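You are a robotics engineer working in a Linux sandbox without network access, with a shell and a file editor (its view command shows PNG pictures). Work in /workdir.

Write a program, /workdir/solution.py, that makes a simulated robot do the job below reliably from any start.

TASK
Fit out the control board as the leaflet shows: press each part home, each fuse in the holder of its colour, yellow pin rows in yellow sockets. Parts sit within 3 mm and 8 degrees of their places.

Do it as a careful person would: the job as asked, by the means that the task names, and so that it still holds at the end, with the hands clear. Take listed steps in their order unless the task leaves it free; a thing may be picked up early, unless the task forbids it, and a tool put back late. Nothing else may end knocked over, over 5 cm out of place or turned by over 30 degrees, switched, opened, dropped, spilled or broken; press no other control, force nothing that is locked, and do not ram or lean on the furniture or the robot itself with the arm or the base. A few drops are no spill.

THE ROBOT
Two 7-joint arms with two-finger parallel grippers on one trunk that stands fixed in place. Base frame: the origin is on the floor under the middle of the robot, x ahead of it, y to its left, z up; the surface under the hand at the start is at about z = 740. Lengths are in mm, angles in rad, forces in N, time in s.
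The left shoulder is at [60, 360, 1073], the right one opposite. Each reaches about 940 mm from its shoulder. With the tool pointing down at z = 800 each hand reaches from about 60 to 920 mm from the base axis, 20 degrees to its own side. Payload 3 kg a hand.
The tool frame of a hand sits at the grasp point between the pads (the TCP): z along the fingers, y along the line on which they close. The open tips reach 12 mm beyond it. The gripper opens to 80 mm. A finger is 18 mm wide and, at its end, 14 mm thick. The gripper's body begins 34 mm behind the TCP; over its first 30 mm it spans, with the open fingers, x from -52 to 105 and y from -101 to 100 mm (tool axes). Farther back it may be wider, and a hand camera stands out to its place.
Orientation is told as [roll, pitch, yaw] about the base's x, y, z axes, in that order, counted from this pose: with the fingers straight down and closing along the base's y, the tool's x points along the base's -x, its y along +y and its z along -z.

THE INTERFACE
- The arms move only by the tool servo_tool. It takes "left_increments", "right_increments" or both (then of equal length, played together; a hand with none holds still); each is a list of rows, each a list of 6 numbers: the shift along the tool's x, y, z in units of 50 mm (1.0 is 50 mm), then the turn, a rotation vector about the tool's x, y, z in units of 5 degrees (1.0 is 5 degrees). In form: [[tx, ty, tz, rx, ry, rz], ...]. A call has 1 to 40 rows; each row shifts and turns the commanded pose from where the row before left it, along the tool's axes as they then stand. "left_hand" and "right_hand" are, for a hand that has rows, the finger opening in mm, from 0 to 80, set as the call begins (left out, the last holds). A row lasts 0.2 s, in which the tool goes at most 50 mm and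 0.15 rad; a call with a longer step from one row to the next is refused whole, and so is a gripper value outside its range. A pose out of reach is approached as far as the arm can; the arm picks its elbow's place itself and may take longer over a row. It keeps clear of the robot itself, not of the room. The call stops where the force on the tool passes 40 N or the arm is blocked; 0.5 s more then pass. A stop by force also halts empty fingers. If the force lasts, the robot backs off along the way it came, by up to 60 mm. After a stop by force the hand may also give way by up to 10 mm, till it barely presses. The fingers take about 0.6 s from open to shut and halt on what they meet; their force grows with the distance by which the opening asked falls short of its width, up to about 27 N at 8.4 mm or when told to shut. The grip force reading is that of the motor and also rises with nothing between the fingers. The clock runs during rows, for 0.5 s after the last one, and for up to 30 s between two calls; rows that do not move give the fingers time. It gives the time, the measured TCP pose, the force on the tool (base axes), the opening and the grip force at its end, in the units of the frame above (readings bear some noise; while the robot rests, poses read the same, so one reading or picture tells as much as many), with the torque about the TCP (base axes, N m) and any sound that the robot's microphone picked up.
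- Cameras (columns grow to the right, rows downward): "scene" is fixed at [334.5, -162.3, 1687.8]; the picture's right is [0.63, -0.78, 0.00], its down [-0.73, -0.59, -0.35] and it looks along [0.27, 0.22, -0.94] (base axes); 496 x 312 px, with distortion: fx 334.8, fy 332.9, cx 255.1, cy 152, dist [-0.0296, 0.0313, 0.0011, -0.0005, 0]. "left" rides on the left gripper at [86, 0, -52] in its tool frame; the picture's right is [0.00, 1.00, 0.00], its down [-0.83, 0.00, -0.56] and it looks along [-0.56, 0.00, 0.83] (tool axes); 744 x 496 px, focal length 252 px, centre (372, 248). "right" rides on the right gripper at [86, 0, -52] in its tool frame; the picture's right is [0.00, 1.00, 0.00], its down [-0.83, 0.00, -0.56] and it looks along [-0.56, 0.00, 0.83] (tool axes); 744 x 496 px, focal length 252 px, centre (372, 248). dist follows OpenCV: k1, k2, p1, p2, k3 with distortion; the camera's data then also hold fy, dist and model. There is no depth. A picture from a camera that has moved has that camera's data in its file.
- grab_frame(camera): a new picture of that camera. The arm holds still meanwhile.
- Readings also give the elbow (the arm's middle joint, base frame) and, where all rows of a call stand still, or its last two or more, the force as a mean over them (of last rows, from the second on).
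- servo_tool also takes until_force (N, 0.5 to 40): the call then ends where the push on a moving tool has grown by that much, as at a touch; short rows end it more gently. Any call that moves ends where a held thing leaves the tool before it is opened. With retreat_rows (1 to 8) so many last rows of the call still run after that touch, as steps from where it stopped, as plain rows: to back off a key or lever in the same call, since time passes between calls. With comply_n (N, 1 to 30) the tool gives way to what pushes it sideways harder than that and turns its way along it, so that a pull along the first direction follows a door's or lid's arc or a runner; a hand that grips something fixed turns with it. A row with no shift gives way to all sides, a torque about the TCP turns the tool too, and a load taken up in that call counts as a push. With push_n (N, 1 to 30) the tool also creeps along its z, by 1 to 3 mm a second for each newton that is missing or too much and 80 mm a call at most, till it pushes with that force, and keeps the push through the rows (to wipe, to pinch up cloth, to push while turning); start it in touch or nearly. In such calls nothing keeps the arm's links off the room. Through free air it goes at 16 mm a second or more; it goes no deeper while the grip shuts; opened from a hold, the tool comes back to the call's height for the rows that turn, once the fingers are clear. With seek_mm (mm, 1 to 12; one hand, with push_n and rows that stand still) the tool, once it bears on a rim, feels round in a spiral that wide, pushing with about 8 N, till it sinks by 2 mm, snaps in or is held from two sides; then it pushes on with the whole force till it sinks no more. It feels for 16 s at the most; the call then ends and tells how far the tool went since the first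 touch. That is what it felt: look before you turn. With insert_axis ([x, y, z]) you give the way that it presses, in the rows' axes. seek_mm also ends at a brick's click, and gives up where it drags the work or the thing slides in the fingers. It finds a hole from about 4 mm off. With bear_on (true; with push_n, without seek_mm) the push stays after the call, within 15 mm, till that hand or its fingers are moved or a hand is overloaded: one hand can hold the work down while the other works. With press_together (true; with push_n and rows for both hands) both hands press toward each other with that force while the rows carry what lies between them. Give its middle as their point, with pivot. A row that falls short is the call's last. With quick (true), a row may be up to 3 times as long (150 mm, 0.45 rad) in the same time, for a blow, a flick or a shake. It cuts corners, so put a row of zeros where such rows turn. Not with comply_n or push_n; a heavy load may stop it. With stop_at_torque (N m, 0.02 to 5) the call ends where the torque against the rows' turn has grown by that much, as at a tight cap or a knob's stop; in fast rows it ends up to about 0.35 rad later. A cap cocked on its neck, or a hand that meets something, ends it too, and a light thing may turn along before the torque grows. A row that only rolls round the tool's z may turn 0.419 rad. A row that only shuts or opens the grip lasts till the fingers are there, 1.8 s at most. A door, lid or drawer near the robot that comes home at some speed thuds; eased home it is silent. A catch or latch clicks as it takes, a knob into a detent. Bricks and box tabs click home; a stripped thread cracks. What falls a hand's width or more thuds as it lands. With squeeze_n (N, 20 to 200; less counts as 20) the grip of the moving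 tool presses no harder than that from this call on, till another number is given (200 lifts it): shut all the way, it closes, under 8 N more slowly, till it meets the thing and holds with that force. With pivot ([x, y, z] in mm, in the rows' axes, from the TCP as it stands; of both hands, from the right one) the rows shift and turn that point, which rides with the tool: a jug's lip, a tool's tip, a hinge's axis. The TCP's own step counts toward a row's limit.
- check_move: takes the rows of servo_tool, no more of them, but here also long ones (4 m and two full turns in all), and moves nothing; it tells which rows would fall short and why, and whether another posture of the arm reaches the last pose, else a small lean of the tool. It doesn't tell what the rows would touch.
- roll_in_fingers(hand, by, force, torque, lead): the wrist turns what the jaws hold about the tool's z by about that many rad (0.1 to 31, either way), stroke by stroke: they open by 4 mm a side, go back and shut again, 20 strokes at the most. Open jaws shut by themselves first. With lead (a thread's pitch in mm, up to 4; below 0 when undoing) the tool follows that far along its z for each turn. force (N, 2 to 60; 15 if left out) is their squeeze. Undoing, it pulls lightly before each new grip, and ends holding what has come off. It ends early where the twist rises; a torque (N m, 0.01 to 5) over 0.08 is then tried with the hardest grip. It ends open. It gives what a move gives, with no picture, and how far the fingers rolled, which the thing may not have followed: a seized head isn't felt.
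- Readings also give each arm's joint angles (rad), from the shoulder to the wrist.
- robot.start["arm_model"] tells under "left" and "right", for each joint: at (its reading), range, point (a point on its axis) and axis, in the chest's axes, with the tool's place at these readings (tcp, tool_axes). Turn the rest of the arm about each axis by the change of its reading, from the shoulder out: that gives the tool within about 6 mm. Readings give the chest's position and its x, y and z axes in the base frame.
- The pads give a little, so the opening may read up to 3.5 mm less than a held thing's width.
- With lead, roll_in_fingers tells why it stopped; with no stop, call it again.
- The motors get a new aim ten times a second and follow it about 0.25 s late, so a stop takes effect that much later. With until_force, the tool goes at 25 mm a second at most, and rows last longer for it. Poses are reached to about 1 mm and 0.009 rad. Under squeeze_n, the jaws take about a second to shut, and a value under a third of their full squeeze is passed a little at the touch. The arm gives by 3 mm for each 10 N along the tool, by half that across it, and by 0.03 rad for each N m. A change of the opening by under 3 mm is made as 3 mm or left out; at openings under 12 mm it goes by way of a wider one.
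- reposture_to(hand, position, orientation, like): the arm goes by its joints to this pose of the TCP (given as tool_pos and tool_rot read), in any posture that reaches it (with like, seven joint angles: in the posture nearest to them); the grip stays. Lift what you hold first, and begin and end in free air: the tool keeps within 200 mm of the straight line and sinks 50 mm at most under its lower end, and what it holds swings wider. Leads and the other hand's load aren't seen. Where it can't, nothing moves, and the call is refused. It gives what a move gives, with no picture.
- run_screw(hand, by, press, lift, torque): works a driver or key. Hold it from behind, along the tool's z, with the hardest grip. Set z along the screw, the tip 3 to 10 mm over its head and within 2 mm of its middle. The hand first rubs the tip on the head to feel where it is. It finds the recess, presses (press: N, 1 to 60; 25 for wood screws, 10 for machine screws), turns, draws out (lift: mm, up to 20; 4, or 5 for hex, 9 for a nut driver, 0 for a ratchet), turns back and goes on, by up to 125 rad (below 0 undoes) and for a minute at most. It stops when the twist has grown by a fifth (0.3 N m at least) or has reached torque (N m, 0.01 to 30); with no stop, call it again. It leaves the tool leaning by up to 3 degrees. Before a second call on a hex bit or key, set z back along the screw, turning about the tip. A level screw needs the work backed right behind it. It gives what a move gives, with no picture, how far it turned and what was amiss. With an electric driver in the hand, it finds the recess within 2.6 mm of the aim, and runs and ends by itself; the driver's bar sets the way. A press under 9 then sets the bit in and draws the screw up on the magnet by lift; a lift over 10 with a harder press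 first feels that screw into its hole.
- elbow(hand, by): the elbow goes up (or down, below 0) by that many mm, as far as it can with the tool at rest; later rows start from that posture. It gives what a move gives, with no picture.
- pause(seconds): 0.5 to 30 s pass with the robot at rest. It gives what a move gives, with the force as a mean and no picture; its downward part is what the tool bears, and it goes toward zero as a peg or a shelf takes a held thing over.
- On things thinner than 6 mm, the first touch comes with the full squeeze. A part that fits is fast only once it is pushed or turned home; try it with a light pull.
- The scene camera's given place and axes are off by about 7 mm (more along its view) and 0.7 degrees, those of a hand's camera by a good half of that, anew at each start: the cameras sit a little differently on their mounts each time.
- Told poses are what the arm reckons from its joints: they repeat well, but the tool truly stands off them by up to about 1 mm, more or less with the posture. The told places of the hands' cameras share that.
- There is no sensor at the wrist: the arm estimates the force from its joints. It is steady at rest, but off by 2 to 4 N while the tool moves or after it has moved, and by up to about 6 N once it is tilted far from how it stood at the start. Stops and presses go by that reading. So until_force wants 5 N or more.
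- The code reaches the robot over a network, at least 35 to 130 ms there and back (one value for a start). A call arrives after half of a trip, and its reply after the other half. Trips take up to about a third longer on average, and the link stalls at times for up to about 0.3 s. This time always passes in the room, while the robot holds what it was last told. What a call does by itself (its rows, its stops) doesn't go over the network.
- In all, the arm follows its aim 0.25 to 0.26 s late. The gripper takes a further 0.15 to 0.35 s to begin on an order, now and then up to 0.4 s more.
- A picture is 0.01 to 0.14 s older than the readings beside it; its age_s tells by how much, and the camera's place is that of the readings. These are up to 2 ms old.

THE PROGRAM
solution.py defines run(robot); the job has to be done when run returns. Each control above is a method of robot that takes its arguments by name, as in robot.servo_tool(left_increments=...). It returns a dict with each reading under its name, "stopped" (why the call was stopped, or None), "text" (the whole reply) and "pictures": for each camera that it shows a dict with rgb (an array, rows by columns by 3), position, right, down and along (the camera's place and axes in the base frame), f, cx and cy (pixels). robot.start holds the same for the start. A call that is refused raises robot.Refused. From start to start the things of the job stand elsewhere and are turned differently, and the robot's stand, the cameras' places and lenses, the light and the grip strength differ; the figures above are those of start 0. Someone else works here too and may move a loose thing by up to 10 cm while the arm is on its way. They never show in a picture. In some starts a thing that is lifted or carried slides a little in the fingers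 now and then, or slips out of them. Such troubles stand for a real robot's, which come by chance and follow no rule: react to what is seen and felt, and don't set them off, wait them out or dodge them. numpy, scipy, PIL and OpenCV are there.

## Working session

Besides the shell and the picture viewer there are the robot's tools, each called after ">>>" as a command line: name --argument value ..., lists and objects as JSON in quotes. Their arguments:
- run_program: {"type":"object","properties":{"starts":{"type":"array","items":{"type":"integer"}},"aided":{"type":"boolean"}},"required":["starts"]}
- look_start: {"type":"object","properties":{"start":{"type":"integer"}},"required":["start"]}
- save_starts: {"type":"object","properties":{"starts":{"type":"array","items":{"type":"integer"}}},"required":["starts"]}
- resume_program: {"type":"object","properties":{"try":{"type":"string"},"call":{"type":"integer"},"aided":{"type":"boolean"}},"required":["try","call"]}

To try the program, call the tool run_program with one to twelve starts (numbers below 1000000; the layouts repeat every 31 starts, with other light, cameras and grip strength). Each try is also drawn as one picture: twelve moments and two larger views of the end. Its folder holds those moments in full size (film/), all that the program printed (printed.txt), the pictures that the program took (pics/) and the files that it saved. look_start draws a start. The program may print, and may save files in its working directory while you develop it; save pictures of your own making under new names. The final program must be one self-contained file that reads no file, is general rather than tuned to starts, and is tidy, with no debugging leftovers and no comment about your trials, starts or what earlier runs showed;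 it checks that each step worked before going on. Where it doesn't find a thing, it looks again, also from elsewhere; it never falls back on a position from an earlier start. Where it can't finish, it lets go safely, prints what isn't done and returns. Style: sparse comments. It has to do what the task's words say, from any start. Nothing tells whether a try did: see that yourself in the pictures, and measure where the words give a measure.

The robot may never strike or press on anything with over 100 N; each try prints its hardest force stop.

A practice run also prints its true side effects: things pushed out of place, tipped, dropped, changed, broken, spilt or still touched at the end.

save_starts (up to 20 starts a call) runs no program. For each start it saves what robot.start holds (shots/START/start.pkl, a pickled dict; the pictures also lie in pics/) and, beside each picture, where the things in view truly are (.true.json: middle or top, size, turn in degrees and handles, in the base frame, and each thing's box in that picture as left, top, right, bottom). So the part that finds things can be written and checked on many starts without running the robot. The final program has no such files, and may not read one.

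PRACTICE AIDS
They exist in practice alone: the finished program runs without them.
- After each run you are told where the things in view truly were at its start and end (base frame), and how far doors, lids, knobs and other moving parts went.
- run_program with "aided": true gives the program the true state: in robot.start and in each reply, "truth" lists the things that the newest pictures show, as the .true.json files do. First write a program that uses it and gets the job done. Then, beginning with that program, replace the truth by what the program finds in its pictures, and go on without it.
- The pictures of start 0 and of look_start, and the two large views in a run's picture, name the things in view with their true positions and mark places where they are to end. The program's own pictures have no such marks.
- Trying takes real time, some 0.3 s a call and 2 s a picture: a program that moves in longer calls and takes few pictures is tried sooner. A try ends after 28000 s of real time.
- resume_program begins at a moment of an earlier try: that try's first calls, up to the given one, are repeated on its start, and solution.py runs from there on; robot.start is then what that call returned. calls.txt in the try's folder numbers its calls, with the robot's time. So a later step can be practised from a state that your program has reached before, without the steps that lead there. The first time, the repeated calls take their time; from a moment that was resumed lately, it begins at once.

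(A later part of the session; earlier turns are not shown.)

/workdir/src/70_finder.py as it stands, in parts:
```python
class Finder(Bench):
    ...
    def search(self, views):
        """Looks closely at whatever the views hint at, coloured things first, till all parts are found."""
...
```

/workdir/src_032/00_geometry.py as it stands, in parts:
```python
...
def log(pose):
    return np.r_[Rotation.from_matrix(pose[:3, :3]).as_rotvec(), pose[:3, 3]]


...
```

```bash
cd /workdir && cat src/20_vision.py src/30_boxes.py; cat dev/t_like.py dev/t_id2.py
```

```text
# ---------------------------------------------------------------- fitting shapes to pictures

GREY, WOOD = unit((1, 1, 1)), unit((196, 160, 108))
WARM = unit(WOOD - GREY * (WOOD @ GREY))


def paint_priors():
    colours = np.array(list(PAINT.values()), float)
    springs = []
    for colour in colours:
        along = unit(colour)
        pale = np.ones(3) - along * along.sum()
        spring = 0.04 * np.eye(3) + 1.2 * (np.eye(3) - np.outer(along, along))
        if norm(pale) > 0.2:
            spring -= 0.85 * np.outer(unit(pale), unit(pale))
        else:
            spring -= 0.8 * np.outer(WARM, WARM)
        springs.append(spring)
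    return colours, np.array(springs)


COLOURS, SPRINGS = paint_priors()
GLOSS = np.array([1 if paint in ("grey", "steel", "screen", "wood") else 0.6 for paint in PAINTS], np.float32)


def blurred(image, sigma):
    return cv2.GaussianBlur(image, (0, 0), sigma, borderType=cv2.BORDER_REPLICATE)


def chroma(image):
    red, green, blue = np.moveaxis(image / (image.sum(-1, keepdims=True) + 40), -1, 0)
    return np.dstack([red - green, (red + green) / 2 - blue]).astype(np.float32)


def strangeness(image, wooden=0.5):
    """How far each pixel's colour is from that of the grey table (wooden 0), the kit board (1) or either."""
    light, warmth = image @ GREY, image @ WARM
    limit = light * (WOOD @ WARM) / (WOOD @ GREY)
    excess = warmth - np.clip(warmth, np.where(wooden > 0.99, 0.5, -0.25) * limit, np.where(wooden < 0.01, 0.5, 1.9) * limit)
    off = np.maximum(abs(image @ np.cross(GREY, WARM)) - 0.03 * light, 0)
    return np.hypot(excess, off).astype(np.float32)


def lattice(pose, xs, ys):
    x, y = np.meshgrid(xs, ys)
    return apply(pose, np.stack([x, y, 0 * x], -1))


class View:
    """A picture with the pose of its camera; things that stand in it are listed as (shape, pose)."""

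    def __init__(self, image, pose, focal, centre, blur=1.0, things=()):
        self.image, self.pose, self.focal, self.centre = image, pose, focal, np.array(centre, float)
        self.blur, self.things = blur, list(things)

    def project(self, points):
        p = apply(inv(self.pose), points)
        return p[..., :2] / np.maximum(p[..., 2:], 1.0) * self.focal + self.centre

    def sees(self, point, border=15):
        u, v = self.project(point)
        return border < u < self.image.shape[1] - border and border < v < BODY_ROW - border

    def sample(self, points, image=None):
        """What the picture, or a map of the same size, shows at a grid of points; NaN where it shows nothing."""
        uv = self.project(points).astype(np.float32) - 0.5
        image = (self.image if image is None else image)[:BODY_ROW]
        return cv2.remap(image, uv[..., 0], uv[..., 1], cv2.INTER_LINEAR, borderValue=(np.nan,) * 3)

    def covered(self, things, border):
        mask = np.zeros(self.image.shape[:2], np.uint8)
        for shape, pose in things:
            points = apply(pose, shape.verts)
            if apply(inv(self.pose), points)[:, 2].min() > 5:
                for k in np.unique(shape.owner):
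                    corners = np.concatenate([shape.faces[f] for f in np.flatnonzero(shape.owner == k)])
                    cv2.fillConvexPoly(mask, cv2.convexHull(self.project(points[corners]).astype(np.int32)), 1)
        return cv2.dilate(mask, np.ones((2 * border + 1,) * 2)) > 0

    def ground(self, plane):
        """For each pixel, where its ray meets the x-y plane of a frame."""
        camera = inv(plane) @ self.pose
        rows, cols = np.indices(self.image.shape[:2], np.float32)
        rays = np.dstack([(np.dstack([cols, rows]) + 0.5 - self.centre) / self.focal, np.ones_like(rows)]) @ camera[:3, :3].T
        return camera[:2, 3] - rays[..., :2] * camera[2, 3] / np.minimum(rays[..., 2:], -1e-3)


BODY_ROW = 440  # below this row a hand camera sees its own gripper
HUE = 100
ECHO = 16  # neighbouring pixels err alike, so about this many count as one


class Patch:
    """A window of a view, in which a shape is drawn and compared with what the camera saw."""

    def __init__(self, view, shape, points, border=8, step=1, fine=3, things=None, plain=0.0, strict=0.05, lead=None):
        uv = view.project(points)
        low = np.maximum(np.floor(uv.min(0)) - border, 0).astype(int)
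        high = np.minimum(np.ceil(uv.max(0)) + border, (view.image.shape[1], BODY_ROW)).astype(int)
        self.w, self.h = w, h = np.maximum(high - low, 0) // step
        self.empty = min(w, h) < 6
        if self.empty:
            return
        self.view, self.shape, self.step, self.fine, self.strict = view, shape, step, fine, strict
        crop = view.image[low[1]:low[1] + h * step, low[0]:low[0] + w * step]
        self.image = blurred(cv2.resize(crop, (w, h), interpolation=cv2.INTER_AREA), 0.6)
        self.blur = np.hypot(view.blur / step, 0.6)
        self.focal = view.focal * fine / step
        self.centre = (view.centre - low) * fine / step - 0.5
        self.cell = (np.arange(h * fine)[:, None] // fine * w + np.arange(w * fine) // fine).astype(np.int32)
        self.to_camera, self.lead = inv(view.pose), np.eye(4) if lead is None else lead
        self.scale = 9 + 0.09 * float(np.median(self.image.mean(2)))
        self.backdrop = np.zeros(self.cell.shape, np.int32)
        self.depth = np.zeros(self.cell.shape, np.float32)
        tints = [-1]
        for k, (thing, pose) in enumerate(view.things if things is None else things):
            middle = apply(self.to_camera @ pose, thing.centre)
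            slant = np.hypot(1, middle[:2] / max(middle[2], 1))
            span = thing.radius * slant * view.focal / max(middle[2] - thing.radius, 1)
            if (abs(view.project(apply(pose, thing.centre)) - (low + high) / 2) > (high - low) / 2 + span).any():
                continue
            labels, planes = self.draw(thing, self.to_camera @ pose)
            rows, cols = np.nonzero(labels)
            face = labels[rows, cols].astype(int) - 1
            near = self.nearness(planes[face], rows, cols)
            keep = near > self.depth[rows, cols]
            rows, cols = rows[keep], cols[keep]
            self.depth[rows, cols] = near[keep]
            self.backdrop[rows, cols] = face[keep] + len(tints)
            tints += list(thing.tints + 6 * len(PAINTS) * (k + 1))
        self.first = len(tints)
        self.hidden = bool(self.depth.any())
        kinds, self.group = np.unique(np.r_[tints, shape.tints], return_inverse=True)
        self.paint = kinds // 6 % len(PAINTS)
        self.gloss = GLOSS[self.paint] if step < 3 else np.maximum(GLOSS[self.paint] * 2 - 1.2, 0)
        self.floor = (self.paint == PAINTS.index("wood")) | (kinds < 0)
        self.gloss[self.floor] = 1
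        wood = (self.floor & (kinds > 0))[self.group[self.backdrop]].astype(np.float32)
        wooden = cv2.blur(cv2.resize(wood, (w, h), interpolation=cv2.INTER_AREA), (1 + 6 // step | 1,) * 2)
        self.strange = plain * np.minimum(strangeness(self.image, wooden), 3 * self.scale) ** 2

    def draw(self, shape, pose):
        rot, at = pose[:3, :3], pose[:3, 3]
        p = shape.verts @ rot.T + at
        uv = p[:, :2] / np.maximum(p[:, 2:], 5.0) * self.focal + self.centre
        uv = np.round(uv * 16).astype(np.int32)
        labels = np.zeros(self.cell.shape, np.uint16)
        if p[:, 2].min() > 5:
            for k in shape.order(-at @ rot):
                cv2.fillConvexPoly(labels, uv[shape.faces[k]], int(k) + 1, cv2.LINE_8, 4)
        normals = shape.normals @ rot.T
        reach = shape.offsets + normals @ at
        return labels, normals / np.where(abs(reach) < 1e-3, 1e-3, reach)[:, None]

    def nearness(self, planes, rows, cols):
        x, y = (cols - self.centre[0]) / self.focal, (rows - self.centre[1]) / self.focal
        return planes[:, 0] * x + planes[:, 1] * y + planes[:, 2]

    def colours(self, cover, groups, wanted, weight):
        """Colours of the face groups: those that explain the picture best while keeping near their paint."""
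        n = len(groups)
        springs = SPRINGS[self.paint[groups]] * (self.strict * cover.sum(0) * ~self.floor[groups] + 1)[:, None, None]
        paints = COLOURS[self.paint[groups]]
        pull = np.einsum("kij,kj->ki", springs, paints)
        weighted = cover.T * weight
        system = np.zeros((3 * n + 1, 3 * n + 1))
        system[:-1, :-1] = np.kron(weighted @ cover, np.eye(3))
        index = np.arange(3 * n).reshape(n, 3)
        system[index[:, :, None], index[:, None, :]] += springs
        system[:-1, -1] = system[-1, :-1] = -pull.ravel()
        system[-1, -1] = (pull * paints).sum() + 1e-3
        answer = np.linalg.solve(system, np.r_[(weighted @ wanted).ravel(), 0])
        colours = answer[:-1].reshape(n, 3)
        off = colours - answer[-1] * paints
        return colours.astype(np.float32), np.einsum("ki,kij,kj->", off, springs, off)

    def colour_misfit(self, pose):
        """The misfit, with more weight on hues that are not those of the paints."""
        cost = self.compare(pose, False)[0]
        cover, paints, ground = self.painted
        return cost + HUE * ((chroma((cover @ paints + ground).reshape(self.image.shape)) - chroma(self.image)) ** 2).sum()

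    def gain(self, pose):
        """The share of the misfit that the shape at this pose takes away."""
        return 1 - self.compare(pose, False)[0] / self.compare(None, False)[0]

    def compare(self, pose, slope=True):
        """The misfit at this pose and, with slope, its normal equations for a step in the shape's axes."""
        w, h, fine = self.w, self.h, self.fine
        seen = shift(z=-1000) if pose is None else self.to_camera @ pose @ self.lead
        labels, planes = self.draw(self.shape, seen)
        if self.hidden:
            rows, cols = np.nonzero((labels > 0) & (self.depth > 0))
            behind = self.nearness(planes[labels[rows, cols] - 1], rows, cols) < self.depth[rows, cols]
            labels[rows[behind], cols[behind]] = 0
        tags = self.group[np.where(labels > 0, labels + (self.first - 1), self.backdrop)]
        groups = np.flatnonzero(np.bincount(np.r_[0, tags.ravel()]))
        self.area = np.count_nonzero(labels) / fine ** 2
        slope = slope and self.area >= 3
        index = np.zeros(len(self.paint), np.int32)
        index[groups] = np.arange(len(groups))
        tags, n = index[tags], len(groups)
        cover = np.bincount((self.cell * n + tags).ravel(), minlength=w * h * n).astype(np.float32)
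        cover = blurred(cover.reshape(h, w, n) / fine ** 2, self.blur).reshape(h, w, n)
        bare = cover[..., :1]
        clear = np.clip(cv2.erode(bare, np.ones((3, 3))) * 10 - 9, 0, 1)
        sure = (clear / (1 + self.strange / 40) + 1e-7).astype(np.float32)[..., None]
        stack = np.concatenate([self.image * sure, sure], 2)
        wide = cv2.resize(blurred(cv2.resize(stack, None, fx=0.25, fy=0.25, interpolation=cv2.INTER_AREA), 2), (w, h))
        stack = blurred(stack, 2.0) + 0.02 * wide
        ground = (stack[..., :3] / stack[..., 3:]).reshape(-1, 3)
        uncovered = cover.reshape(-1, n) @ self.floor[groups]
        cover, bare = cover.reshape(-1, n)[:, 1:], bare.reshape(-1, 1)
        wanted = self.image.reshape(-1, 3) - bare * ground
        weight = np.ones(w * h, np.float32)
        inside = np.clip(cover.max(1, initial=0, keepdims=True) * 10 - 9, 0, 1)
        gloss = cover @ self.gloss[groups[1:], None] / (blurred(inside.reshape(h, w), 2).reshape(-1, 1) + 0.1)
        for _ in range(2):
            colours, strain = self.colours(cover, groups[1:], wanted, weight)
            drawn = cover @ colours
            miss, tint = wanted - drawn, drawn - drawn.mean(1, keepdims=True)
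            shade = gloss * blurred((miss * inside).reshape(h, w, 3), 2).reshape(-1, 3)
            tint *= (shade * tint).sum(1, keepdims=True) / ((tint * tint).sum(1, keepdims=True) + 150)
            miss -= 0.8 * (shade.mean(1, keepdims=True) + tint) + 0.2 * shade
            size = (miss * miss).sum(1) / (3 * self.scale ** 2)
            weight = 1 / np.sqrt(1 + size)
        self.miss, paints = miss, COLOURS[self.paint[groups[1:]]]
        paints = np.where(self.floor[groups[1:], None], colours, paints * abs(colours.sum(1) / paints.sum(1))[:, None])
        self.painted = cover, paints, bare * ground
        cost = (2 / weight - 2).sum() + (strain + uncovered @ self.strange.ravel()) / (3 * self.scale ** 2)
        if not slope:
            return cost, np.zeros((6, 6)), np.zeros(6)

        # Each step between two drawn samples is a bit of edge that moves with the nearer surface.
        palette = np.r_[np.zeros((1, 3), np.float32), colours]
        span = 1 / np.maximum(apply(seen, self.shape.centre)[2] + np.array([1, -1]) * self.shape.radius, 5)
        cells, values = [], []
        for axis, (dr, dc) in enumerate(((0, 1), (1, 0))):
            rows, cols = np.nonzero(tags[dr:, dc:] != tags[:h * fine - dr, :w * fine - dc])
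            near, moves, shades = [], [], []
            for r, c in ((rows, cols), (rows + dr, cols + dc)):
                face = labels[r, c].astype(int)
                own = np.clip(self.nearness(planes[face - 1], r, c), *span)
                near.append(np.where(face > 0, own, self.depth[r, c]))
                moves.append(face > 0)
                shades.append(np.where(tags[r, c, None] > 0, palette[tags[r, c]], ground[self.cell[r, c]]))
            keep = np.where(near[0] > near[1], moves[0], moves[1])
            rows, cols, close = rows[keep], cols[keep], np.maximum(*near)[keep, None]
            ray = np.c_[(cols - self.centre[0]) / self.focal, (rows - self.centre[1]) / self.focal, np.ones(len(rows))]
            push = (np.eye(3)[axis] - ray[:, axis, None] * np.eye(3)[2]) * close * self.focal @ seen[:3, :3]
            lever = (ray / close - seen[:3, 3]) @ seen[:3, :3]
            flow = np.c_[np.cross(lever, push), push]
            values.append(((shades[0] - shades[1])[keep, :, None] * flow[:, None]).reshape(-1, 18))
            cells.append(self.cell[rows, cols])
        spots = (np.concatenate(cells)[:, None] * 18 + np.arange(18)).ravel()
        change = np.bincount(spots, np.concatenate(values).ravel(), w * h * 18).astype(np.float32)
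        change = blurred(change.reshape(h, w, 18) / fine ** 2, self.blur).reshape(-1, 6)
        weighted = change.T * (np.repeat(weight, 3) / (3 * self.scale ** 2))
        link = carry(self.lead)
        return cost, link.T @ (weighted @ change) @ link, link.T @ (weighted @ miss.ravel())


def fit(patches, pose, prior, slack=0.0, rounds=12):
    """Moves a pose till the patches match. prior is (pose, information); each view may be off by slack mm.

    Returns the pose, its misfit and the information that the pictures gave on it."""
    patches = [p for p in patches if not p.empty]
    centre, spring = prior[0], prior[1] * ECHO
    views = list(dict.fromkeys(p.view for p in patches))
    n = 6 + 3 * len(views)
    give = ECHO * max(slack, 1e-3) ** -2
    offsets, best, gain = np.zeros((len(views), 3)), None, 1.0
    for _ in range(rounds + 1):
        system, pull = np.diag(np.r_[np.zeros(6), np.full(n - 6, give)]), np.r_[np.zeros(6), -give * offsets.ravel()]
        away = log(inv(pose) @ centre)
        cost = away @ spring @ away + give * (offsets ** 2).sum()
        for patch in patches:
            k = views.index(patch.view)
            misfit, square, slope = patch.compare(pose @ shift(*offsets[k]))
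            link = np.eye(6, n)
            link[3:, 6 + 3 * k:9 + 3 * k] = np.eye(3)
            system += link.T @ square @ link
            pull += link.T @ slope
            cost += misfit
        if best is None or cost < best[1]:
            known = system[:6, :6] - system[:6, 6:] @ np.linalg.solve(system[6:, 6:], system[6:, :6])
            system[:6, :6] += spring
            pull[:6] += spring @ away
            step = np.linalg.solve(system + 0.002 * np.diag(np.diag(system)), pull)
            best, gain = (pose, cost, known, offsets), min(gain * 1.5, 2.0)
            if max(abs(step[:3]).max() * 15, abs(step[3:]).max()) < 0.01:
                break
        else:
            gain /= 3
            if gain < 0.15:
                break
        pose = best[0] @ exp(gain * step[:6])
        offsets = best[3] + gain * step[6:].reshape(-1, 3)
    return best[:3]


# ---------------------------------------------------------------- keeping clear

class Boxes:
    """Boxes with rounded edges; poses may have a leading axis for many placements of the same set."""

    def __init__(self, poses, sizes):
        self.poses, self.sizes = np.asarray(poses, float), np.asarray(sizes, float)

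    @staticmethod
    def spanning(*spans):
        """Each span is x0, x1, y0, y1, z0, z1 and perhaps a radius that is added all round."""
        spans = np.array([(*span, 0)[:7] for span in spans], float)
        low, high = spans[:, 0:6:2], spans[:, 1:6:2]
        return Boxes([shift(*middle) for middle in (low + high) / 2], np.c_[abs(high - low) / 2, spans[:, 6]])

    @staticmethod
    def around(shape):
        """The solids of a shape; rows of pins and fins count as one."""
        rows = {}
        for low, high in zip(shape.low, shape.high):
            if high[2] > low[2]:
                rows.setdefault((low[0], high[0], low[2], high[2]), []).extend((low[1], high[1]))
        return Boxes.spanning(*((x0, x1, min(ys), max(ys), z0, z1) for (x0, x1, z0, z1), ys in rows.items()))

    @staticmethod
    def joined(sets):
        lead = np.broadcast_shapes(*(s.poses.shape[:-3] for s in sets))
        poses = [np.broadcast_to(s.poses, lead + s.poses.shape[-3:]) for s in sets]
        sizes = [np.broadcast_to(s.sizes, lead + s.sizes.shape[-2:]) for s in sets]
        return Boxes(np.concatenate(poses, -3), np.concatenate(sizes, -2))

    def __add__(self, other):
        return Boxes.joined([self, other])

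    def __getitem__(self, index):
        return Boxes(self.poses[index], self.sizes[index] if self.sizes.ndim > 2 else self.sizes)

    def at(self, pose):
        return Boxes(np.asarray(pose)[..., None, :, :] @ self.poses, self.sizes)

    def grown(self, margin):
        return Boxes(self.poses, self.sizes + (0, 0, 0, margin))

    def gap(self, other, cap=30.0):
        """For each placement, no more than the true distance between the two sets, and at most cap."""
        both = self + other
        k = self.poses.shape[-3]
        poses, sizes = both.poses.reshape(-1, *both.poses.shape[-3:]), both.sizes.reshape(-1, *both.sizes.shape[-2:])
        reach = norm(sizes[..., :3], axis=-1) + sizes[..., 3]
        middles = poses[..., :3, 3].astype(np.float32)
        spread = norm(middles[:, :k, None] - middles[:, None, k:], axis=-1)
        n, i, j = np.nonzero(spread - reach[:, :k, None] - reach[:, None, k:] < cap)
        a, b, ha, hb = poses[n, i], poses[n, j + k], sizes[n, i], sizes[n, j + k]
        line = b[:, :3, 3] - a[:, :3, 3]
        t, s = np.einsum("nij,ni->nj", a[:, :3, :3], line), np.einsum("nij,ni->nj", b[:, :3, :3], line)
        rough = np.maximum(norm(np.maximum(abs(t) - ha[:, :3], 0), axis=1) - norm(hb[:, :3], axis=1),
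                           norm(np.maximum(abs(s) - hb[:, :3], 0), axis=1) - norm(ha[:, :3], axis=1))
        rims = ha[:, 3] + hb[:, 3]
        near = rough - rims < cap
        n, a, b, ha, hb, t, s, rough, rims = (v[near] for v in (n, a, b, ha[:, :3], hb[:, :3], t, s, rough, rims))
        rot = a[:, :3, :3].transpose(0, 2, 1) @ b[:, :3, :3]
        size, p, q = abs(rot), [1, 2, 0], [2, 0, 1]
        faces = np.c_[abs(t) - ha - (size * hb[:, None]).sum(2), abs(s) - hb - (size * ha[..., None]).sum(1)]
        edges = (abs(t[:, q, None] * rot[:, p] - t[:, p, None] * rot[:, q]) - ha[:, p, None] * size[:, q]
                 - ha[:, q, None] * size[:, p] - hb[:, None, p] * size[..., q] - hb[:, None, q] * size[..., p])
        length = np.sqrt(np.maximum(1 - rot * rot, 0))
        edges = np.where(length > 0.01, edges / np.maximum(length, 0.01), -1e9).reshape(-1, 9)
        out = np.full(len(poses), float(cap))
        np.minimum.at(out, n, np.c_[faces, edges, np.where(rough > 0, rough, -1e9)].max(1) - rims)
        return out.reshape(both.poses.shape[:-3])


PALM = Boxes.spanning((-16, 16, -97, 97, -110, -38, 4), (-52, -17, -17, 17, -83, -44), (17, 112, -16, 16, -90, -47),
                      (-4, 4, -4, 4, -245, -150, 47))


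PAD_HALF, PAD_ROOT, PAD_TIP = 9.0, -5.0, 12.5
STANDOFF = 32.0


def finger_boxes(narrow, wide=None, swept=False):
    """The room that the fingers take at any opening from narrow to wide; swept adds the pads' way in."""
    inner = np.asarray(narrow, float)[..., None] / 2
    outer = inner if wide is None else np.asarray(wide, float)[..., None] / 2
    half, y0, y1, z0, z1 = np.array([(PAD_HALF, 0, 14.5, -34 if swept else PAD_ROOT, PAD_TIP), (9.5, 7, 20.5, -13, -5),
                                     (10.5, 9, 26.5, -34, -13)] * 2).T
    y0, y1 = np.broadcast_arrays(y0 + inner, y1 + outer)
    poses, sizes = np.tile(np.eye(4), y0.shape + (1, 1)), np.zeros(y0.shape + (4,))
    poses[..., 1, 3], poses[..., 2, 3] = (y0 + y1) / 2 * np.repeat([1, -1], 3), (z0 + z1) / 2
    sizes[..., 0], sizes[..., 1], sizes[..., 2] = half, (y1 - y0) / 2, (z1 - z0) / 2
    return Boxes(poses, sizes)
exec(open('/workdir/dev/t_id2.py').read().split('def one')[0])
import collections
def truly(t,part):
    for l in part.kind.lookalikes:
        p=part.at(part.pose@l);e=err(t,p)
        if e[0]<2.6 and abs(e[1])<8 and abs(e[2])<30:return Part(p.kind,p.pose)
def margins(part,views,things,odd):
    out=[]
    for h in (0,100,300):
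        globals()['HUE']=h;r=right_way_round(part,views,things,odd);out.append(round(r.lead if np.allclose(r.pose,part.pose) else -r.lead))
    return out
def survey(run):
    n0,n1=cks(run)[:2];b=ck(run,f'ck{n1}');vs=list(run_views(run,b,n0,n1).values());s=run.split('start')[1];out=[];loose=b.loose
    T=[t for f in glob.glob(f'/workdir/shots/{s}/pics/*.true.json') for t in json.load(open(f))['things'] if t['name'] in NAME]
    for old in loose:
        old.lead=0;part=truly(min(T,key=lambda t:norm(t['centre']-old.middle)),old);b.loose=[p for p in loose if p is not old]
        if part:out.append(('S',s,part.kind.name,margins(part,best_views(vs,old.middle)[:3],b.things()+kit_piece(b.board,old.middle),b.oddness)))
    return out
def gauge(f):
    vs,kind,pose,t,args=load_v(f);part=truly(t,Part(kind,pose));pads=finger_boxes(vs[0].width+2).at(vs[0].tool)
    return [('G',f.split('/')[-2][9:]+':'+f.split('/')[-1][1:5],kind.name,margins(part,vs,[],lambda kind,poses:-kind.boxes.at(poses).gap(pads,0)))] if part else []
c=collections.Counter();fs=[]
for f in sorted(glob.glob('/workdir/runs/032_*/v*_gauge.pkl')):
    k=pickle.load(open(f,'rb'))['kind'][0];run=f.split('/')[-2];c[k,run]+=1
    if c[k,run]<=2:fs.append(f)
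with Pool(2) as p:res=sum(p.map(survey,[f'032_start{s}' for s in (0,3,5,6,7,10,14,17)],1)+p.map(gauge,fs),[])
for g in 'SG':
  for k in KINDS:
    rs=sorted((r for r in res if r[0]==g and r[2]==k),key=lambda r:r[3][1]);print(g,k,len(rs),np.median([r[3] for r in rs],0),*[(r[1],r[3]) for r in rs[:3]])
exec(open('/workdir/dev/common.py').read())
def err(t,part):
    kind,p=part.kind,part.pose;h=90*(3-len(kind.twins))
    return norm(t['centre']-part.middle),t['tilt']-np.degrees(np.arccos(p[2,2].clip(-1,1))),(t['yaw']-np.degrees(np.arctan2(p[1,0],p[0,0]))+h)%(2*h)-h
def one(run):
    n0,n1=cks(run)[:2];b=ck(run,f'ck{n1}');vs=list(run_views(run,b,n0,n1).values());s=run.split('start')[1];out=[]
    loose=b.loose;T=[t for f in glob.glob(f'/workdir/shots/{s}/pics/*.true.json') for t in json.load(open(f))['things'] if t['name'] in NAME]
    for old in loose:
        t=min(T,key=lambda t:norm(t['centre']-old.middle));at=old.middle+(2,-2,0);b.loose=[p for p in loose if p is not old]
        part,score=b.identify([k for k in KINDS.values() if k.hue==old.kind.hue],best_views(vs,at),at)
        e=err(t,part);bad=part.kind.name!=NAME[t['name']] or e[0]>2.5 or abs(e[1])>8 or abs(e[2])>8
        out.append((s,part.kind.name,bad,np.round(e,1),np.round(err(t,old),1),round(part.lead),np.round(score,2)))
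        if len(out)%3==0 and old.kind.hue in("any","green"):
            at=at+(0,45,0)
            if all(norm(at-p.middle)>30 for p in loose):
                b.loose=loose;p2,sc=b.identify([old.kind],best_views(vs,at),at);out.append((s,'none '+old.kind.name,True,np.round(sc,2)))
    return out
with Pool(2) as p:res=sum(p.map(one,[f'032_start{s}' for s in (0,3,5,6,7,10,14,17)]),[])
for k in KINDS:
    a=np.array([[r[3][0],r[5],*r[6]] for r in res if r[1]==k and not r[2]]);print(k,len(a),np.median(a,0),a.min(0))
for r in res:
    if r[2]:print(*r)
```

```bash
cd /workdir && cat src/55_calibrate.py; sed -n 1,22p src/10_shapes.py; grep -n "TROUBLE" runs/032_*/trace.txt | sed 's/^runs.032_start//; s/.trace.txt:[0-9]*//' | sed 's/\[.*\]//; s/[0-9]* TROUBLE//' | awk -F: '{print $2}' | sort | uniq -c | sort -rn | head -30
```

```text
# ---------------------------------------------------------------- the board and the cameras

def board_patches(view, board, marks, step=1):
    patches = []
    for shape, lead in marks:
        pose = board @ lead
        if view.sees(apply(pose, shape.centre)):
            near = [(s, board @ p) for s, p in marks if p is not lead and norm(p[:3, 3] - lead[:3, 3]) < 42]
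            patches.append(Patch(view, shape, apply(pose, shape.verts), 6 * step, step, 4 if step == 1 else 2,
                                 near + view.things, strict=0.05 if step == 1 else 0.5, lead=lead))
    return [patch for patch in patches if not patch.empty]


def finger_patches(view, tool, width, step=1, things=()):
    corners = list(product((0, 19), (-11, 12), (-9, 9)))
    pair = fingers(width)
    return [Patch(view, shape, apply(tool @ lead, corners), 5 * step, step, 4 if step == 1 else 2,
                  [(shape, tool @ pair[1 - k][1]), *things][width > 20:], strict=0.05 if step == 1 else 0.5, lead=lead)
            for k, (shape, lead) in enumerate(pair)]


def whitener(information, degrees, mm):
    """Weights for the error of a pose measured in pictures, which is never below the given floor."""
    spread = 9 * inv(information + stiffness(30, 100)) + inv(stiffness(degrees, mm))
    return np.linalg.cholesky(inv(spread)).T


def find_board(views, around, reach, cell):
    """Matches a coloured plan of the board, at any turn, with views laid flat; gives a pose and its score."""
    plan = np.full((126, 176, 3), 40, np.float32)
    plan[8:118, 8:168] = (35, 115, 60)
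    for _, prisms, at in SEATS:
        for outline, low, high, paint in prisms:
            if high > low:
                cv2.fillConvexPoly(plan, np.round(np.add(outline, at[:2]) + (87.5, 62.5)).astype(np.int32), PAINT[paint])
    plan = blurred(chroma(cv2.resize(plan, (176 // cell, 126 // cell), interpolation=cv2.INTER_AREA)), 1)
    steps, best = np.arange(-reach - 90, reach + 90, cell), (-1, None)
    maps = [chroma(blurred(view.image, 1)) for view in views]
    for yaw in range(0, 360, 4):
        plane = shift(*around[:2], TABLE - TABLE_TOP + 3) @ turn(z=yaw)
        score = 0
        for view, colours in zip(views, maps):
            flat = np.nan_to_num(view.sample(lattice(plane, steps, steps), colours))
            flat[::2, ::2] += 0.02
            score = score + cv2.dilate(cv2.matchTemplate(flat, plan, cv2.TM_CCOEFF_NORMED), np.ones((len(views),) * 2))
        _, top, _, (u, v) = cv2.minMaxLoc(score / len(views))
        if top > best[0]:
            best = top, plane @ shift(steps[u] + 88 - cell / 2, steps[v] + 63 - cell / 2, -3)
    return best[::-1]


def fit_board(view, board, marks=MARKS, steps=(3, 2, 1), doubt=(2, 6)):
    """The board's pose as one view shows it, what is known of it, and how well the marks show (0 to 1)."""
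    prior = board, stiffness(*doubt)
    for step in steps:
        patches = board_patches(view, board, marks, step)
        if len(patches) < 4:
            return board, np.zeros((6, 6)), 0.0
        board, _, information = fit(patches, board, prior)
    return board, information, float(np.median([patch.gain(board) for patch in patches]))


def sight_fingers(hand, views, starts):
    """Where the fingers stand in the tool's frame, by views that show them at some openings."""
    def patches(tool, step):
        return [patch for view in views for patch in finger_patches(view, tool, view.width, step)]

    for view in views:
        view.pose, view.blur = hand.mount, hand.blur
    prior = np.eye(4), stiffness(0.001, 6)
    tried = [fit(patches(start, 3), start, prior, rounds=5)[0] for start in starts]
    tool = max(tried, key=lambda tool: sum(patch.gain(tool) for patch in patches(tool, 2)))
    for step in (2, 1):
        tool = fit(patches(tool, step), tool, prior)[0]
    return placed(np.eye(4), tool[:3, 3])


def hand_eye(hand, sightings, board):
    """The camera's mount and the level board that agree with sightings: tool pose, board in the camera, weights."""
    def misfit(x):
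        mount, pose = exp(x[:6]) @ hand.mount, board @ exp(x[6:])
        errors = [weights @ log(inv(tool @ mount @ seen) @ pose) for tool, seen, weights in sightings]
        return np.r_[np.ravel(errors), x[:3] / 0.008, x[3:6] / 1.5, pose[2, :2] / 0.0007]

    x = least_squares(misfit, np.zeros(12), loss="soft_l1").x
    return exp(x[:6]) @ hand.mount, board @ exp(x[6:])


def misfit_at(view, board, blur):
    view.blur = blur
    return sum(patch.compare(board, False)[0] for patch in board_patches(view, board, MARKS))


# ---------------------------------------------------------------- shapes

PAINT = {
    "white": (205, 205, 205), "black": (32, 32, 34), "grey": (120, 120, 123), "steel": (150, 148, 145),
    "gold": (165, 120, 45), "yellow": (205, 170, 35), "blue": (25, 55, 150), "navy": (15, 35, 105),
    "red": (190, 45, 42), "wine": (150, 40, 42), "purple": (70, 35, 115), "green": (75, 175, 100),
    "mint": (110, 210, 140), "slate": (65, 65, 70), "copper": (150, 100, 80), "ivory": (185, 185, 187),
    "finger": (150, 150, 147), "pad": (28, 27, 26), "screen": (14, 15, 22), "wood": (175, 140, 90),
    "yellow slot": (130, 105, 15), "black slot": (14, 14, 15), "red slot": (120, 25, 22),
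    "blue slot": (15, 30, 95), "ivory slot": (85, 85, 87), "mint slot": (35, 110, 60),
}
PAINTS = list(PAINT)


def block(x, y, wide, deep, z0, z1, paint):
    return [(x + i * wide / 2, y + j * deep / 2) for i, j in ((-1, -1), (1, -1), (1, 1), (-1, 1))], z0, z1, paint


def wedge(y0, y1, front, back, z0, z1, paint):
    return [(-front / 2, y0), (front / 2, y0), (back / 2, y1), (-back / 2, y1)], z0, z1, paint
     35  the part does not go in
     26  the plug is no longer at 
     19  the driver is no longer at 
     16  the relay is no longer at 
     14  there is no red fuse to be had
     14  the red fuse is no longer at 
     14  the blue fuse is no longer at 
     11  there is no driver to be had
     11  the radio is no longer at 
      8  the other hand cannot take the part
      5  there is no way to put the part down
      5  there is no blue fuse to be had
      5  the left hand finds no way to 
      3  the right hand was stopped
      3  it is not plain how the part is held
      2  the display is no longer at 
      1  the left hand was stopped
```

```bash
cd /workdir && ls runs/032_start5/pics | tail -3; python3 - <<'E'
import cv2,glob,numpy as np
fs=sorted(glob.glob('/workdir/runs/032_start5/pics/*.png'))
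a=cv2.imread(fs[7]);b=cv2.imread(fs[-1]);c=cv2.imread(fs[-22]);d=cv2.imread(fs[20])
cv2.imwrite('/workdir/v/a.png',np.vstack([np.hstack([a,b]),np.hstack([c,d])]))
E
```

```text
997_left.png
998_right.json
998_right.png
```

View /workdir/v/a.png

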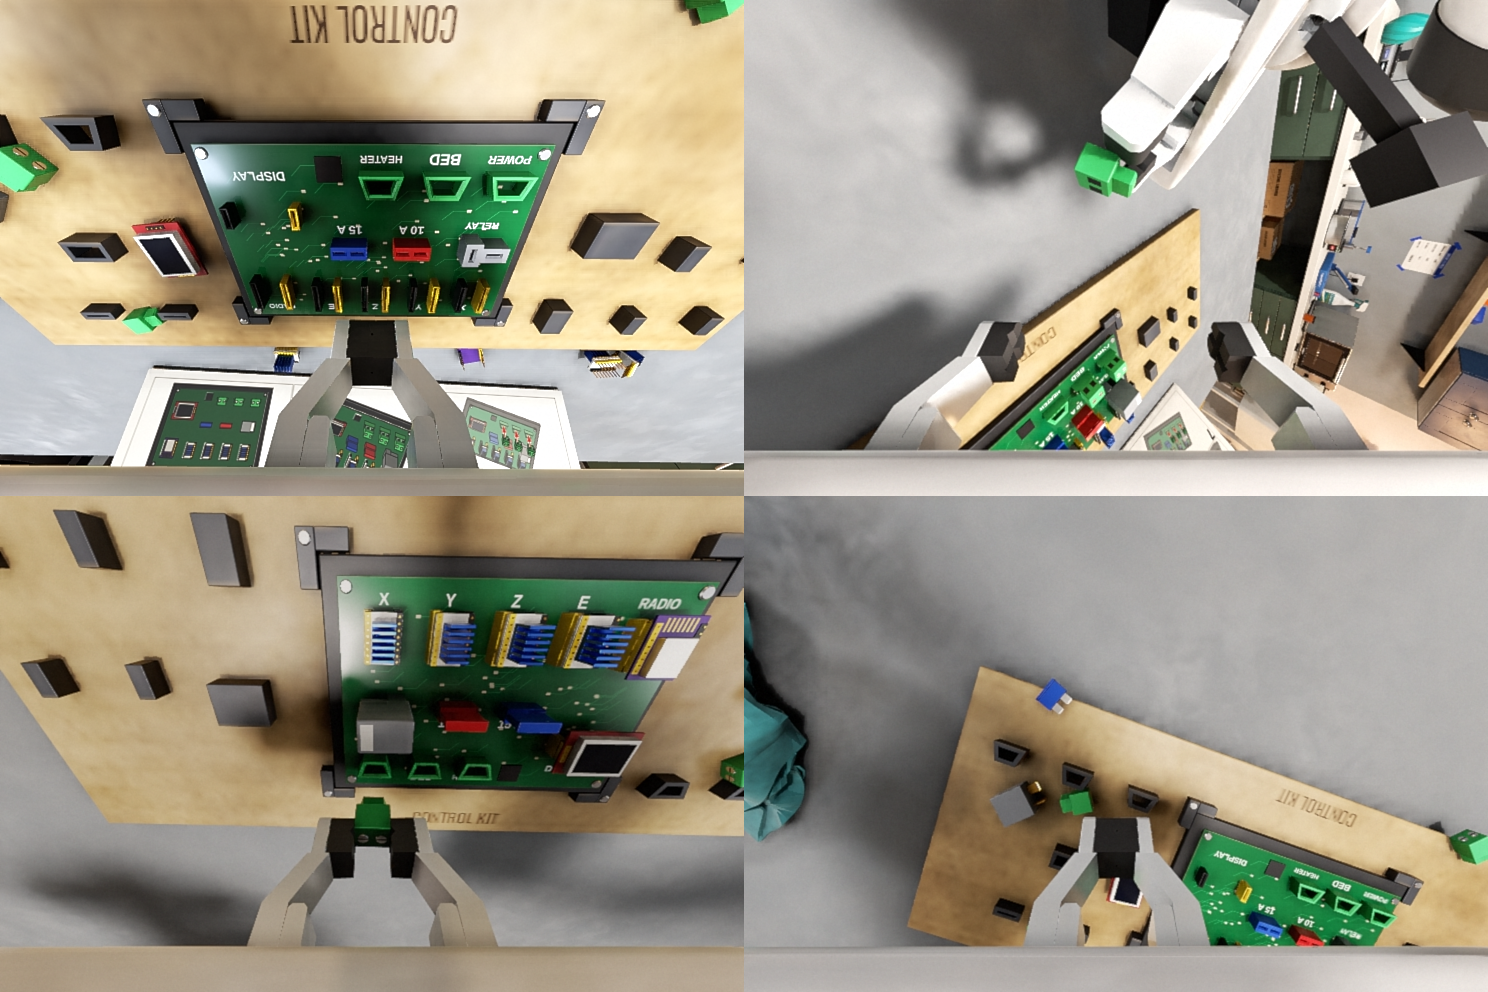

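```bash
cd /workdir && cat > drops.py <<'E'
import sys,re,glob,json,numpy as np
for d in sorted(glob.glob(f'/workdir/runs/{sys.argv[1]}_*')):
    calls=re.split(r'^## ',open(d+'/log.txt').read(),flags=re.M)[1:];pos={}
    out=[]
    for c in calls:
        head=c.split('\n')[0];old=dict(pos)
        for h,p in re.findall(r'^(left|right)_tool_pos: (.*)$',c,flags=re.M):pos[h]=np.round(eval(p)).astype(int).tolist()
        if re.search(r'left the|leaves the|slipp|lost',c):
            h='left' if "'left" in head else 'right';m=re.search(r"'position': (\[.*?\])",head)
            out.append(f"{head.split()[0]} {head.split()[1][:5]} {h[0]} {old.get(h)}->{pos[h]} {'thud' if 'thud' in c else ''}")
    print(d[-7:],len(calls),*out,sep='\n   ')
E
python3 drops.py 032 | head -70; grep -m2 -B1 -A3 -E "left the|slipp" runs/032_start17/log.txt | cut -c1-250 | head; ls runs/032_start17 | grep -v -E '^[pv][0-9]|^ck'
```

```text
_start0
   2280
   482 repos r [441, -20, 804]->[441, -20, 804] 
   792 repos l [398, 310, 1034]->[443, 258, 979] thud
   1513 servo r [537, -139, 766]->[537, -139, 812] 
   1995 repos l [296, 283, 938]->[528, 181, 829] 
   2011 servo l [553, 202, 775]->[553, 202, 820] 
   2211 repos l [438, 28, 861]->[422, 28, 857] 
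start10
   1315
   518 repos l [503, 25, 870]->[340, 28, 791] 
   835 repos r [370, -230, 1000]->[424, -146, 901] thud
   1015 repos l [419, -57, 838]->[397, 59, 828] 
   1150 repos r [440, 0, 860]->[470, -230, 980] thud
   1187 repos r [605, -149, 821]->[412, -75, 909] thud
   1237 repos l [443, 29, 809]->[469, 228, 975] thud
start14
   1665
   283 servo l [714, 376, 753]->[714, 376, 798] 
   459 repos l [780, 202, 805]->[706, 233, 822] 
   514 repos r [447, -169, 933]->[617, -75, 863] thud
   707 repos l [430, 76, 960]->[470, 224, 980] thud
   1179 repos l [469, 230, 981]->[464, 83, 948] thud
start17
   3412
   852 repos r [405, -116, 840]->[419, 12, 838] 
   1444 servo l [415, 15, 862]->[377, 23, 870] 
   2226 repos r [428, 48, 838]->[408, -69, 838] 
   2880 repos r [427, 49, 838]->[479, 37, 840] 
_start3
   4026
   516 servo r [440, 0, 810]->[440, 0, 810] 
   655 repos l [701, 0, 836]->[683, 5, 849] 
_start5
   954
_start6
   3648
   822 repos r [442, -86, 962]->[426, -70, 838] 
   935 repos r [401, -160, 1000]->[429, -155, 912] thud
   1204 repos r [416, -35, 890]->[444, -17, 867] thud
   3154 repos r [470, -230, 980]->[476, -134, 924] thud
_start7
   1043
chest axes: [[1.0, 0.0, -0.0007], [0.0, 1.0, 0.0004], [0.0007, -0.0004, 1.0]]
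stopped (right hand): the held thing left the tool; the commanded pose is now the measured one
## 853 reposture_to {'hand': 'right', 'position': [420.0, -340.0, 970.0], 'orientation': [0.0, 0.0, 0.0], 'like': [-0.62, -0.54, 0.72, 2.77, 0.47, 0.85, -0.29]}
t: 1387.4
left_tool_pos: [420.2, 339.7, 969.9]
--
chest axes: [[1.0, -0.0001, 0.0001], [0.0001, 1.0, 0.0], [-0.0001, 0.0, 1.0]]
stopped in row 2 (left hand): the held thing left the tool; the commanded pose is now the measured one
## 1445 reposture_to {'hand': 'left', 'position': [362.45, 231.42, 961.24], 'orientation': [0.4, 0.26, -0.94], 'like': [-1.29, 1.11, 1.98, 2.74, -1.24, 1.72, 0.49]}
t: 2339.5
calls.txt
film
film.png
log.txt
pics
printed.txt
solution.py
trace.txt
```

```bash
cd /workdir && grep -E " (pressed|risen|==)" runs/032_*/trace.txt | sed 's/^runs.032_start//; s/.trace.txt//' | grep -E "pressed|risen" | cut -c1-110 | head -50; echo; grep -h " board " runs/032_*/trace.txt | awk '{print $NF}' | sort -n | awk '{a[NR]=$1} END{for(i=1;i<=20;i++)printf "%s ",a[i]; print a[int(NR/2)], NR}'
```

```text
0:453 risen -0.56 [ 0.09 -0.19 -0.58  0.73 -1.22 -0.8 ]
0:628 risen 8.63 [ 0.84 -1.29  0.24  3.67 -0.19  6.84]
0:636 pressed [-0.07 -0.24  7.32] [ 0.8 -0.5 30.7] False
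0:637 pressed [-0.07 -0.24  7.32] [ 3.5  1.5 29.4] False
0:638 pressed [-2.47 -1.64  7.52] [-0.7 -0.3 -0.2] False
0:686 risen 0.23 [-1.89 -2.62 -1.92 -0.94 -0.35  1.13]
0:1766 risen 0.35 [-0.19  0.08 -0.01  0.03 -0.55  0.26]
0:1802 risen 0.49 [-0.26  0.11 -0.02  0.17 -0.31  0.37]
0:1827 risen 0.53 [-0.18  0.07 -0.07  0.05 -0.19  0.45]
0:1850 risen 0.6 [-0.08 -0.04 -0.08 -0.15  0.16  0.63]
0:1946 risen 2.17 [-0.73 -0.57  0.66 -0.39 -0.38  1.37]
0:1954 pressed [1.09 0.07 0.59] [ 0.2 -1.8 30.6] True
0:1955 pressed [0.99 0.07 0.49] [ 2.4 -4.1 29.9] True
0:1956 pressed [-0.11  1.37  0.69] [-2.9 -2.   0.7] True
14:594 risen -0.02 [-0.43  0.25 -0.26 -0.37 -0.84  0.46]
14:1124 risen 4.63 [-1.63 -2.21 -0.52  2.45 -1.94  4.11]
14:1131 pressed [-0.23  1.58  4.89] [ 2.2 -0.1 29.7] True
14:1132 pressed [-0.43  1.58  4.89] [ 3.6  2.4 30.5] True
14:1133 pressed [-1.53 -0.52  5.09] [ 0.5 -1.3  0.4] True
17:2535 risen 0.5 [-0.31 -0.29  0.03 -0.67  0.52  0.61]
17:2560 risen 0.07 [-0.45 -0.39  0.01 -0.5   0.83  0.19]
17:2585 risen 0.36 [-0.42 -0.4  -0.04 -0.46  0.04  0.52]
17:2605 risen 0.4 [-0.36 -0.3  -0.14 -0.38  0.31  0.48]
17:2627 risen 0.27 [-0.4  -0.34 -0.18 -0.3   0.15  0.38]
3:653 risen 0.06 [-1.12  0.43  0.02  0.15 -1.16  0.09]
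3:1775 risen -5.16 [-1.79  1.2   3.68  0.3  -1.18 -4.64]
3:1829 risen 0.88 [-7.38 -2.26  4.93 -1.9   0.44 -3.69]
3:1888 risen 0.35 [-5.48 -1.86  2.46 -1.49 -1.25 -3.34]
3:1946 risen -0.36 [-5.78 -1.64  3.71 -4.11 -1.34 -3.89]
3:2009 risen -4.32 [-1.45  0.05  2.96 -1.81 -0.34 -4.78]
3:2063 risen -0.92 [-4.06 -1.08  2.31 -2.74 -0.58 -3.39]
3:2141 risen -2.63 [-3.33  1.48 -0.04  1.8   1.12 -2.49]
3:2196 risen -4.13 [ 0.78  2.29 -0.49  0.42  2.26 -1.68]
3:2253 risen -6.61 [ 0.87  4.46  0.93  1.63  2.48 -2.05]
3:2311 risen -8.04 [ 0.01  5.62  0.48  3.57  0.54 -2.71]
3:2369 risen -5.98 [-0.31  4.26  0.29  3.62  0.25 -2.07]
3:2424 risen -10.1 [-0.76  5.4   0.08  1.72  0.65 -5.28]
3:2496 risen 0.41 [-2.77 -0.41  2.65  0.7  -0.77 -0.97]
3:2549 risen 0.91 [-3.73 -0.53  2.58  0.21 -0.85 -0.92]
3:2600 risen 0.24 [-2.5  -0.29  1.87  0.02 -0.65 -0.93]
3:2651 risen -0.52 [-3.23  0.2   2.85 -0.27 -1.21 -1.46]
3:2708 risen -0.01 [-2.55 -0.09  1.63 -0.09 -0.85 -1.02]
3:2757 risen -0.99 [-3.05  0.46  2.53 -1.05 -0.77 -1.64]
3:2832 risen 0.59 [-7.09  0.03 -1.47  1.87  1.11 -2.1 ]
3:2882 risen 3.53 [-8.24 -1.35 -1.18  1.37  0.03 -0.85]
3:2889 pressed [ 0.18 -0.66  5.24] [ 2.  -1.1 29.6] False
3:2890 pressed [ 0.18 -0.26  5.24] [ 4.8 -3.1 30.8] False
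3:2891 pressed [-1.42  0.84  5.54] [0.7 0.6 2.5] False
3:2964 risen -2.85 [ 1.05 -2.2  -1.66  0.94  1.49  0.24]
3:2984 risen -3.06 [ 0.54 -2.55 -2.4   0.34  1.65  0.09]

-0.03 -0.03 -0.02 -0.02 -0.02 -0.02 -0.02 -0.02 -0.02 -0.02 -0.01 -0.01 -0.01 -0.01 -0.01 -0.01 -0.01 -0.01 -0.01 -0.01 0.29 144
```

```bash
cd /workdir && cat dev/t_id3.py; cat pushes.py | head -30; python3 pushes.py 032 | tail -40 | cut -c1-200
```

```text
exec(open('/workdir/dev/t_id2.py').read().split('def one')[0])
def one(a):
    s,name=a;run=f'032_start{s}'
    n0,n1=cks(run)[:2];b=ck(run,f'ck{n1}');vs=list(run_views(run,b,n0,n1).values());loose=b.loose;out=[]
    T=[t for f in glob.glob(f'/workdir/shots/{s}/pics/*.true.json') for t in json.load(open(f))['things'] if t['name'] in NAME]
    for old in loose:
        if old.kind.name!=name:continue
        t=min(T,key=lambda t:norm(t['centre']-old.middle));at=old.middle+(2,-2,0);b.loose=[p for p in loose if p is not old]
        bv=best_views(vs,at);part,score=b.identify([old.kind],bv,at);e=err(t,part)
        if e[0]>2.5 or abs(e[1])>8 or abs(e[2])>8 or min(score)<.15:
            ps=part_patches(part.kind,bv[:3],b.things()+kit_piece(b.board,at),apply(part.pose,part.kind.shape.verts),1,8)
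            print(s,name,np.round(e,1),np.round(score,2),[round(norm(v.pose[:3,3]-at)) for v in bv[:3]],[[round(q.compare(p,False)[0]) for q in ps] for p in (part.pose,old.pose,None)])
            out.append(show(ps,part.pose,2))
    return out
with Pool(2) as p:res=sum(p.map(one,[a.split(':') for a in sys.argv[1:]],1),[])
cv2.imwrite('/workdir/v/a.png',vcat([hcat(res[i:i+3]) for i in range(0,len(res),3)]))
import sys,glob,re,collections
out=collections.defaultdict(list)
for run in sorted(glob.glob(f'/workdir/runs/{sys.argv[1]}_*')):
    k=None;cur=None
    for l in open(run+'/trace.txt'):
        w=l.split()
        if len(w)>2 and w[1]=='route':k=int(w[2])
        if len(w)>1 and w[1]=='check':cur=[run.split('start')[1]+':'+w[0]];out[k].append(cur)
        if len(w)>1 and w[1]=='push':
            v=[[float(x) for x in g.split()] for g in re.findall(r'\[(.*?)\]',l)]
            cur.append(('OK(%.1f,%.1f)'%tuple(v[2][:2]) if 'True' in l else 'x%.0f/%.0f'%(v[1][2],v[2][2])))
for k in sorted(out):print(k,' | '.join(' '.join(c) for c in out[k]))
0 0:241 OK(0.1,0.4) | 10:251 OK(0.2,0.4) | 14:264 OK(-0.2,-0.0) | 17:213 OK(0.2,-0.1) | 3:232 OK(-0.5,0.3) | 5:245 OK(0.1,0.4) | 6:230 OK(-0.1,0.6) | 7:238 OK(0.0,0.1)
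1 0:286 OK(-0.1,0.1) | 10:300 OK(-0.3,0.6) | 14:347 OK(0.1,0.3) | 17:260 OK(-0.0,0.2) | 3:282 OK(-0.7,-0.5) | 5:289 OK(0.0,-0.3) | 6:303 OK(0.3,0.4)
2 0:347 OK(0.2,0.4) | 10:345 OK(-0.4,-0.5) | 14:392 OK(-0.3,-0.2) | 17:304 OK(-0.2,-0.1) | 3:348 OK(-0.8,0.1) | 5:336 OK(-0.2,0.1) | 7:368 OK(0.4,0.1)
3 0:395 OK(-0.3,-0.8) | 14:441 OK(0.1,0.2) | 3:416 OK(-0.8,0.8) | 5:384 OK(-0.3,-0.0) | 7:439 OK(-0.0,0.5)
4 0:439 x6/-4 | 0:615 x3/1 | 10:478 OK(0.1,-0.3) | 14:584 x5/-2 | 14:606 OK(-0.7,0.1) | 3:443 OK(-0.1,0.2) | 5:429 OK(0.2,-0.2) | 7:491 OK(-0.3,-0.3)
5 0:676 x7/-3 | 3:592 OK(-0.5,-0.1) | 5:475 OK(0.1,0.3) | 7:562 OK(0.5,-0.1)
6 0:1685 OK(0.3,0.2) | 10:947 OK(-0.4,-0.3) | 14:1114 x11/2 | 3:640 x5/-1 | 5:521 OK(0.2,-0.1) | 7:614 x0/-0 | 7:638 x0/-0 | 7:660 x0/-0 | 7:682 x0/-0 | 7:702 x0/-0 | 7:761 OK(-0.4,0.2)
7 0:1756 x1/1 | 0:1778 | 0:1789 x1/-2 | 0:1814 x-1/-4 | 0:1839 x-1/-4 | 0:1903 OK(-0.8,0.1) | 10:992 OK(-0.3,-0.1) | 14:1392 OK(0.3,0.3) | 5:571 x1/0 | 5:591 x1/1 | 5:616 x1/1 | 5:640 x1/0 | 5:664 x1/
8 0:1933 x4/-1 | 10:1075 OK(-0.2,0.1) | 14:1424 OK(-0.3,-0.8) | 17:2183 OK(-0.4,-0.1) | 3:1735 x7/6 x6/5 x5/5 x6/5 x5/5 | 3:1787 x7/7 x7/7 x7/6 x7/7 x7/7 | 3:1841 x8/7 x8/7 x7/7 x8/7 x7/7 | 3:1900 x8/
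9 0:2124 OK(-0.3,0.4) | 10:1121 OK(0.1,-0.6) | 14:1508 OK(-0.2,0.4) | 17:2524 x-1/-13 | 17:2547 x-1/-13 | 17:2572 x-1/-13 | 17:2596 x-1/-14 | 17:2616 x-1/-14 | 3:2955 x2/-3 | 3:2976 x2/1 | 3:2996 x4/3
10 0:2172 OK(0.5,-0.0) | 10:1297 OK(-0.1,0.4) | 14:1553 OK(0.3,-0.1) | 3:3429 x4/4 | 3:3453 x4/4 | 3:3473 x4/4 | 3:3497 x4/4 | 3:3522 x14/4 | 3:3548 x16/14 x16/15 x9/5 | 3:3618 | 3:3656 x17/15 x17/15 
11 0:2272 OK(0.3,-0.3) | 14:1657 OK(-0.2,0.2) | 17:3406 OK(1.6,-0.3) | 3:4004 x2/2 | 5:944 OK(0.2,-0.1) | 7:1033 OK(0.3,0.4)
```

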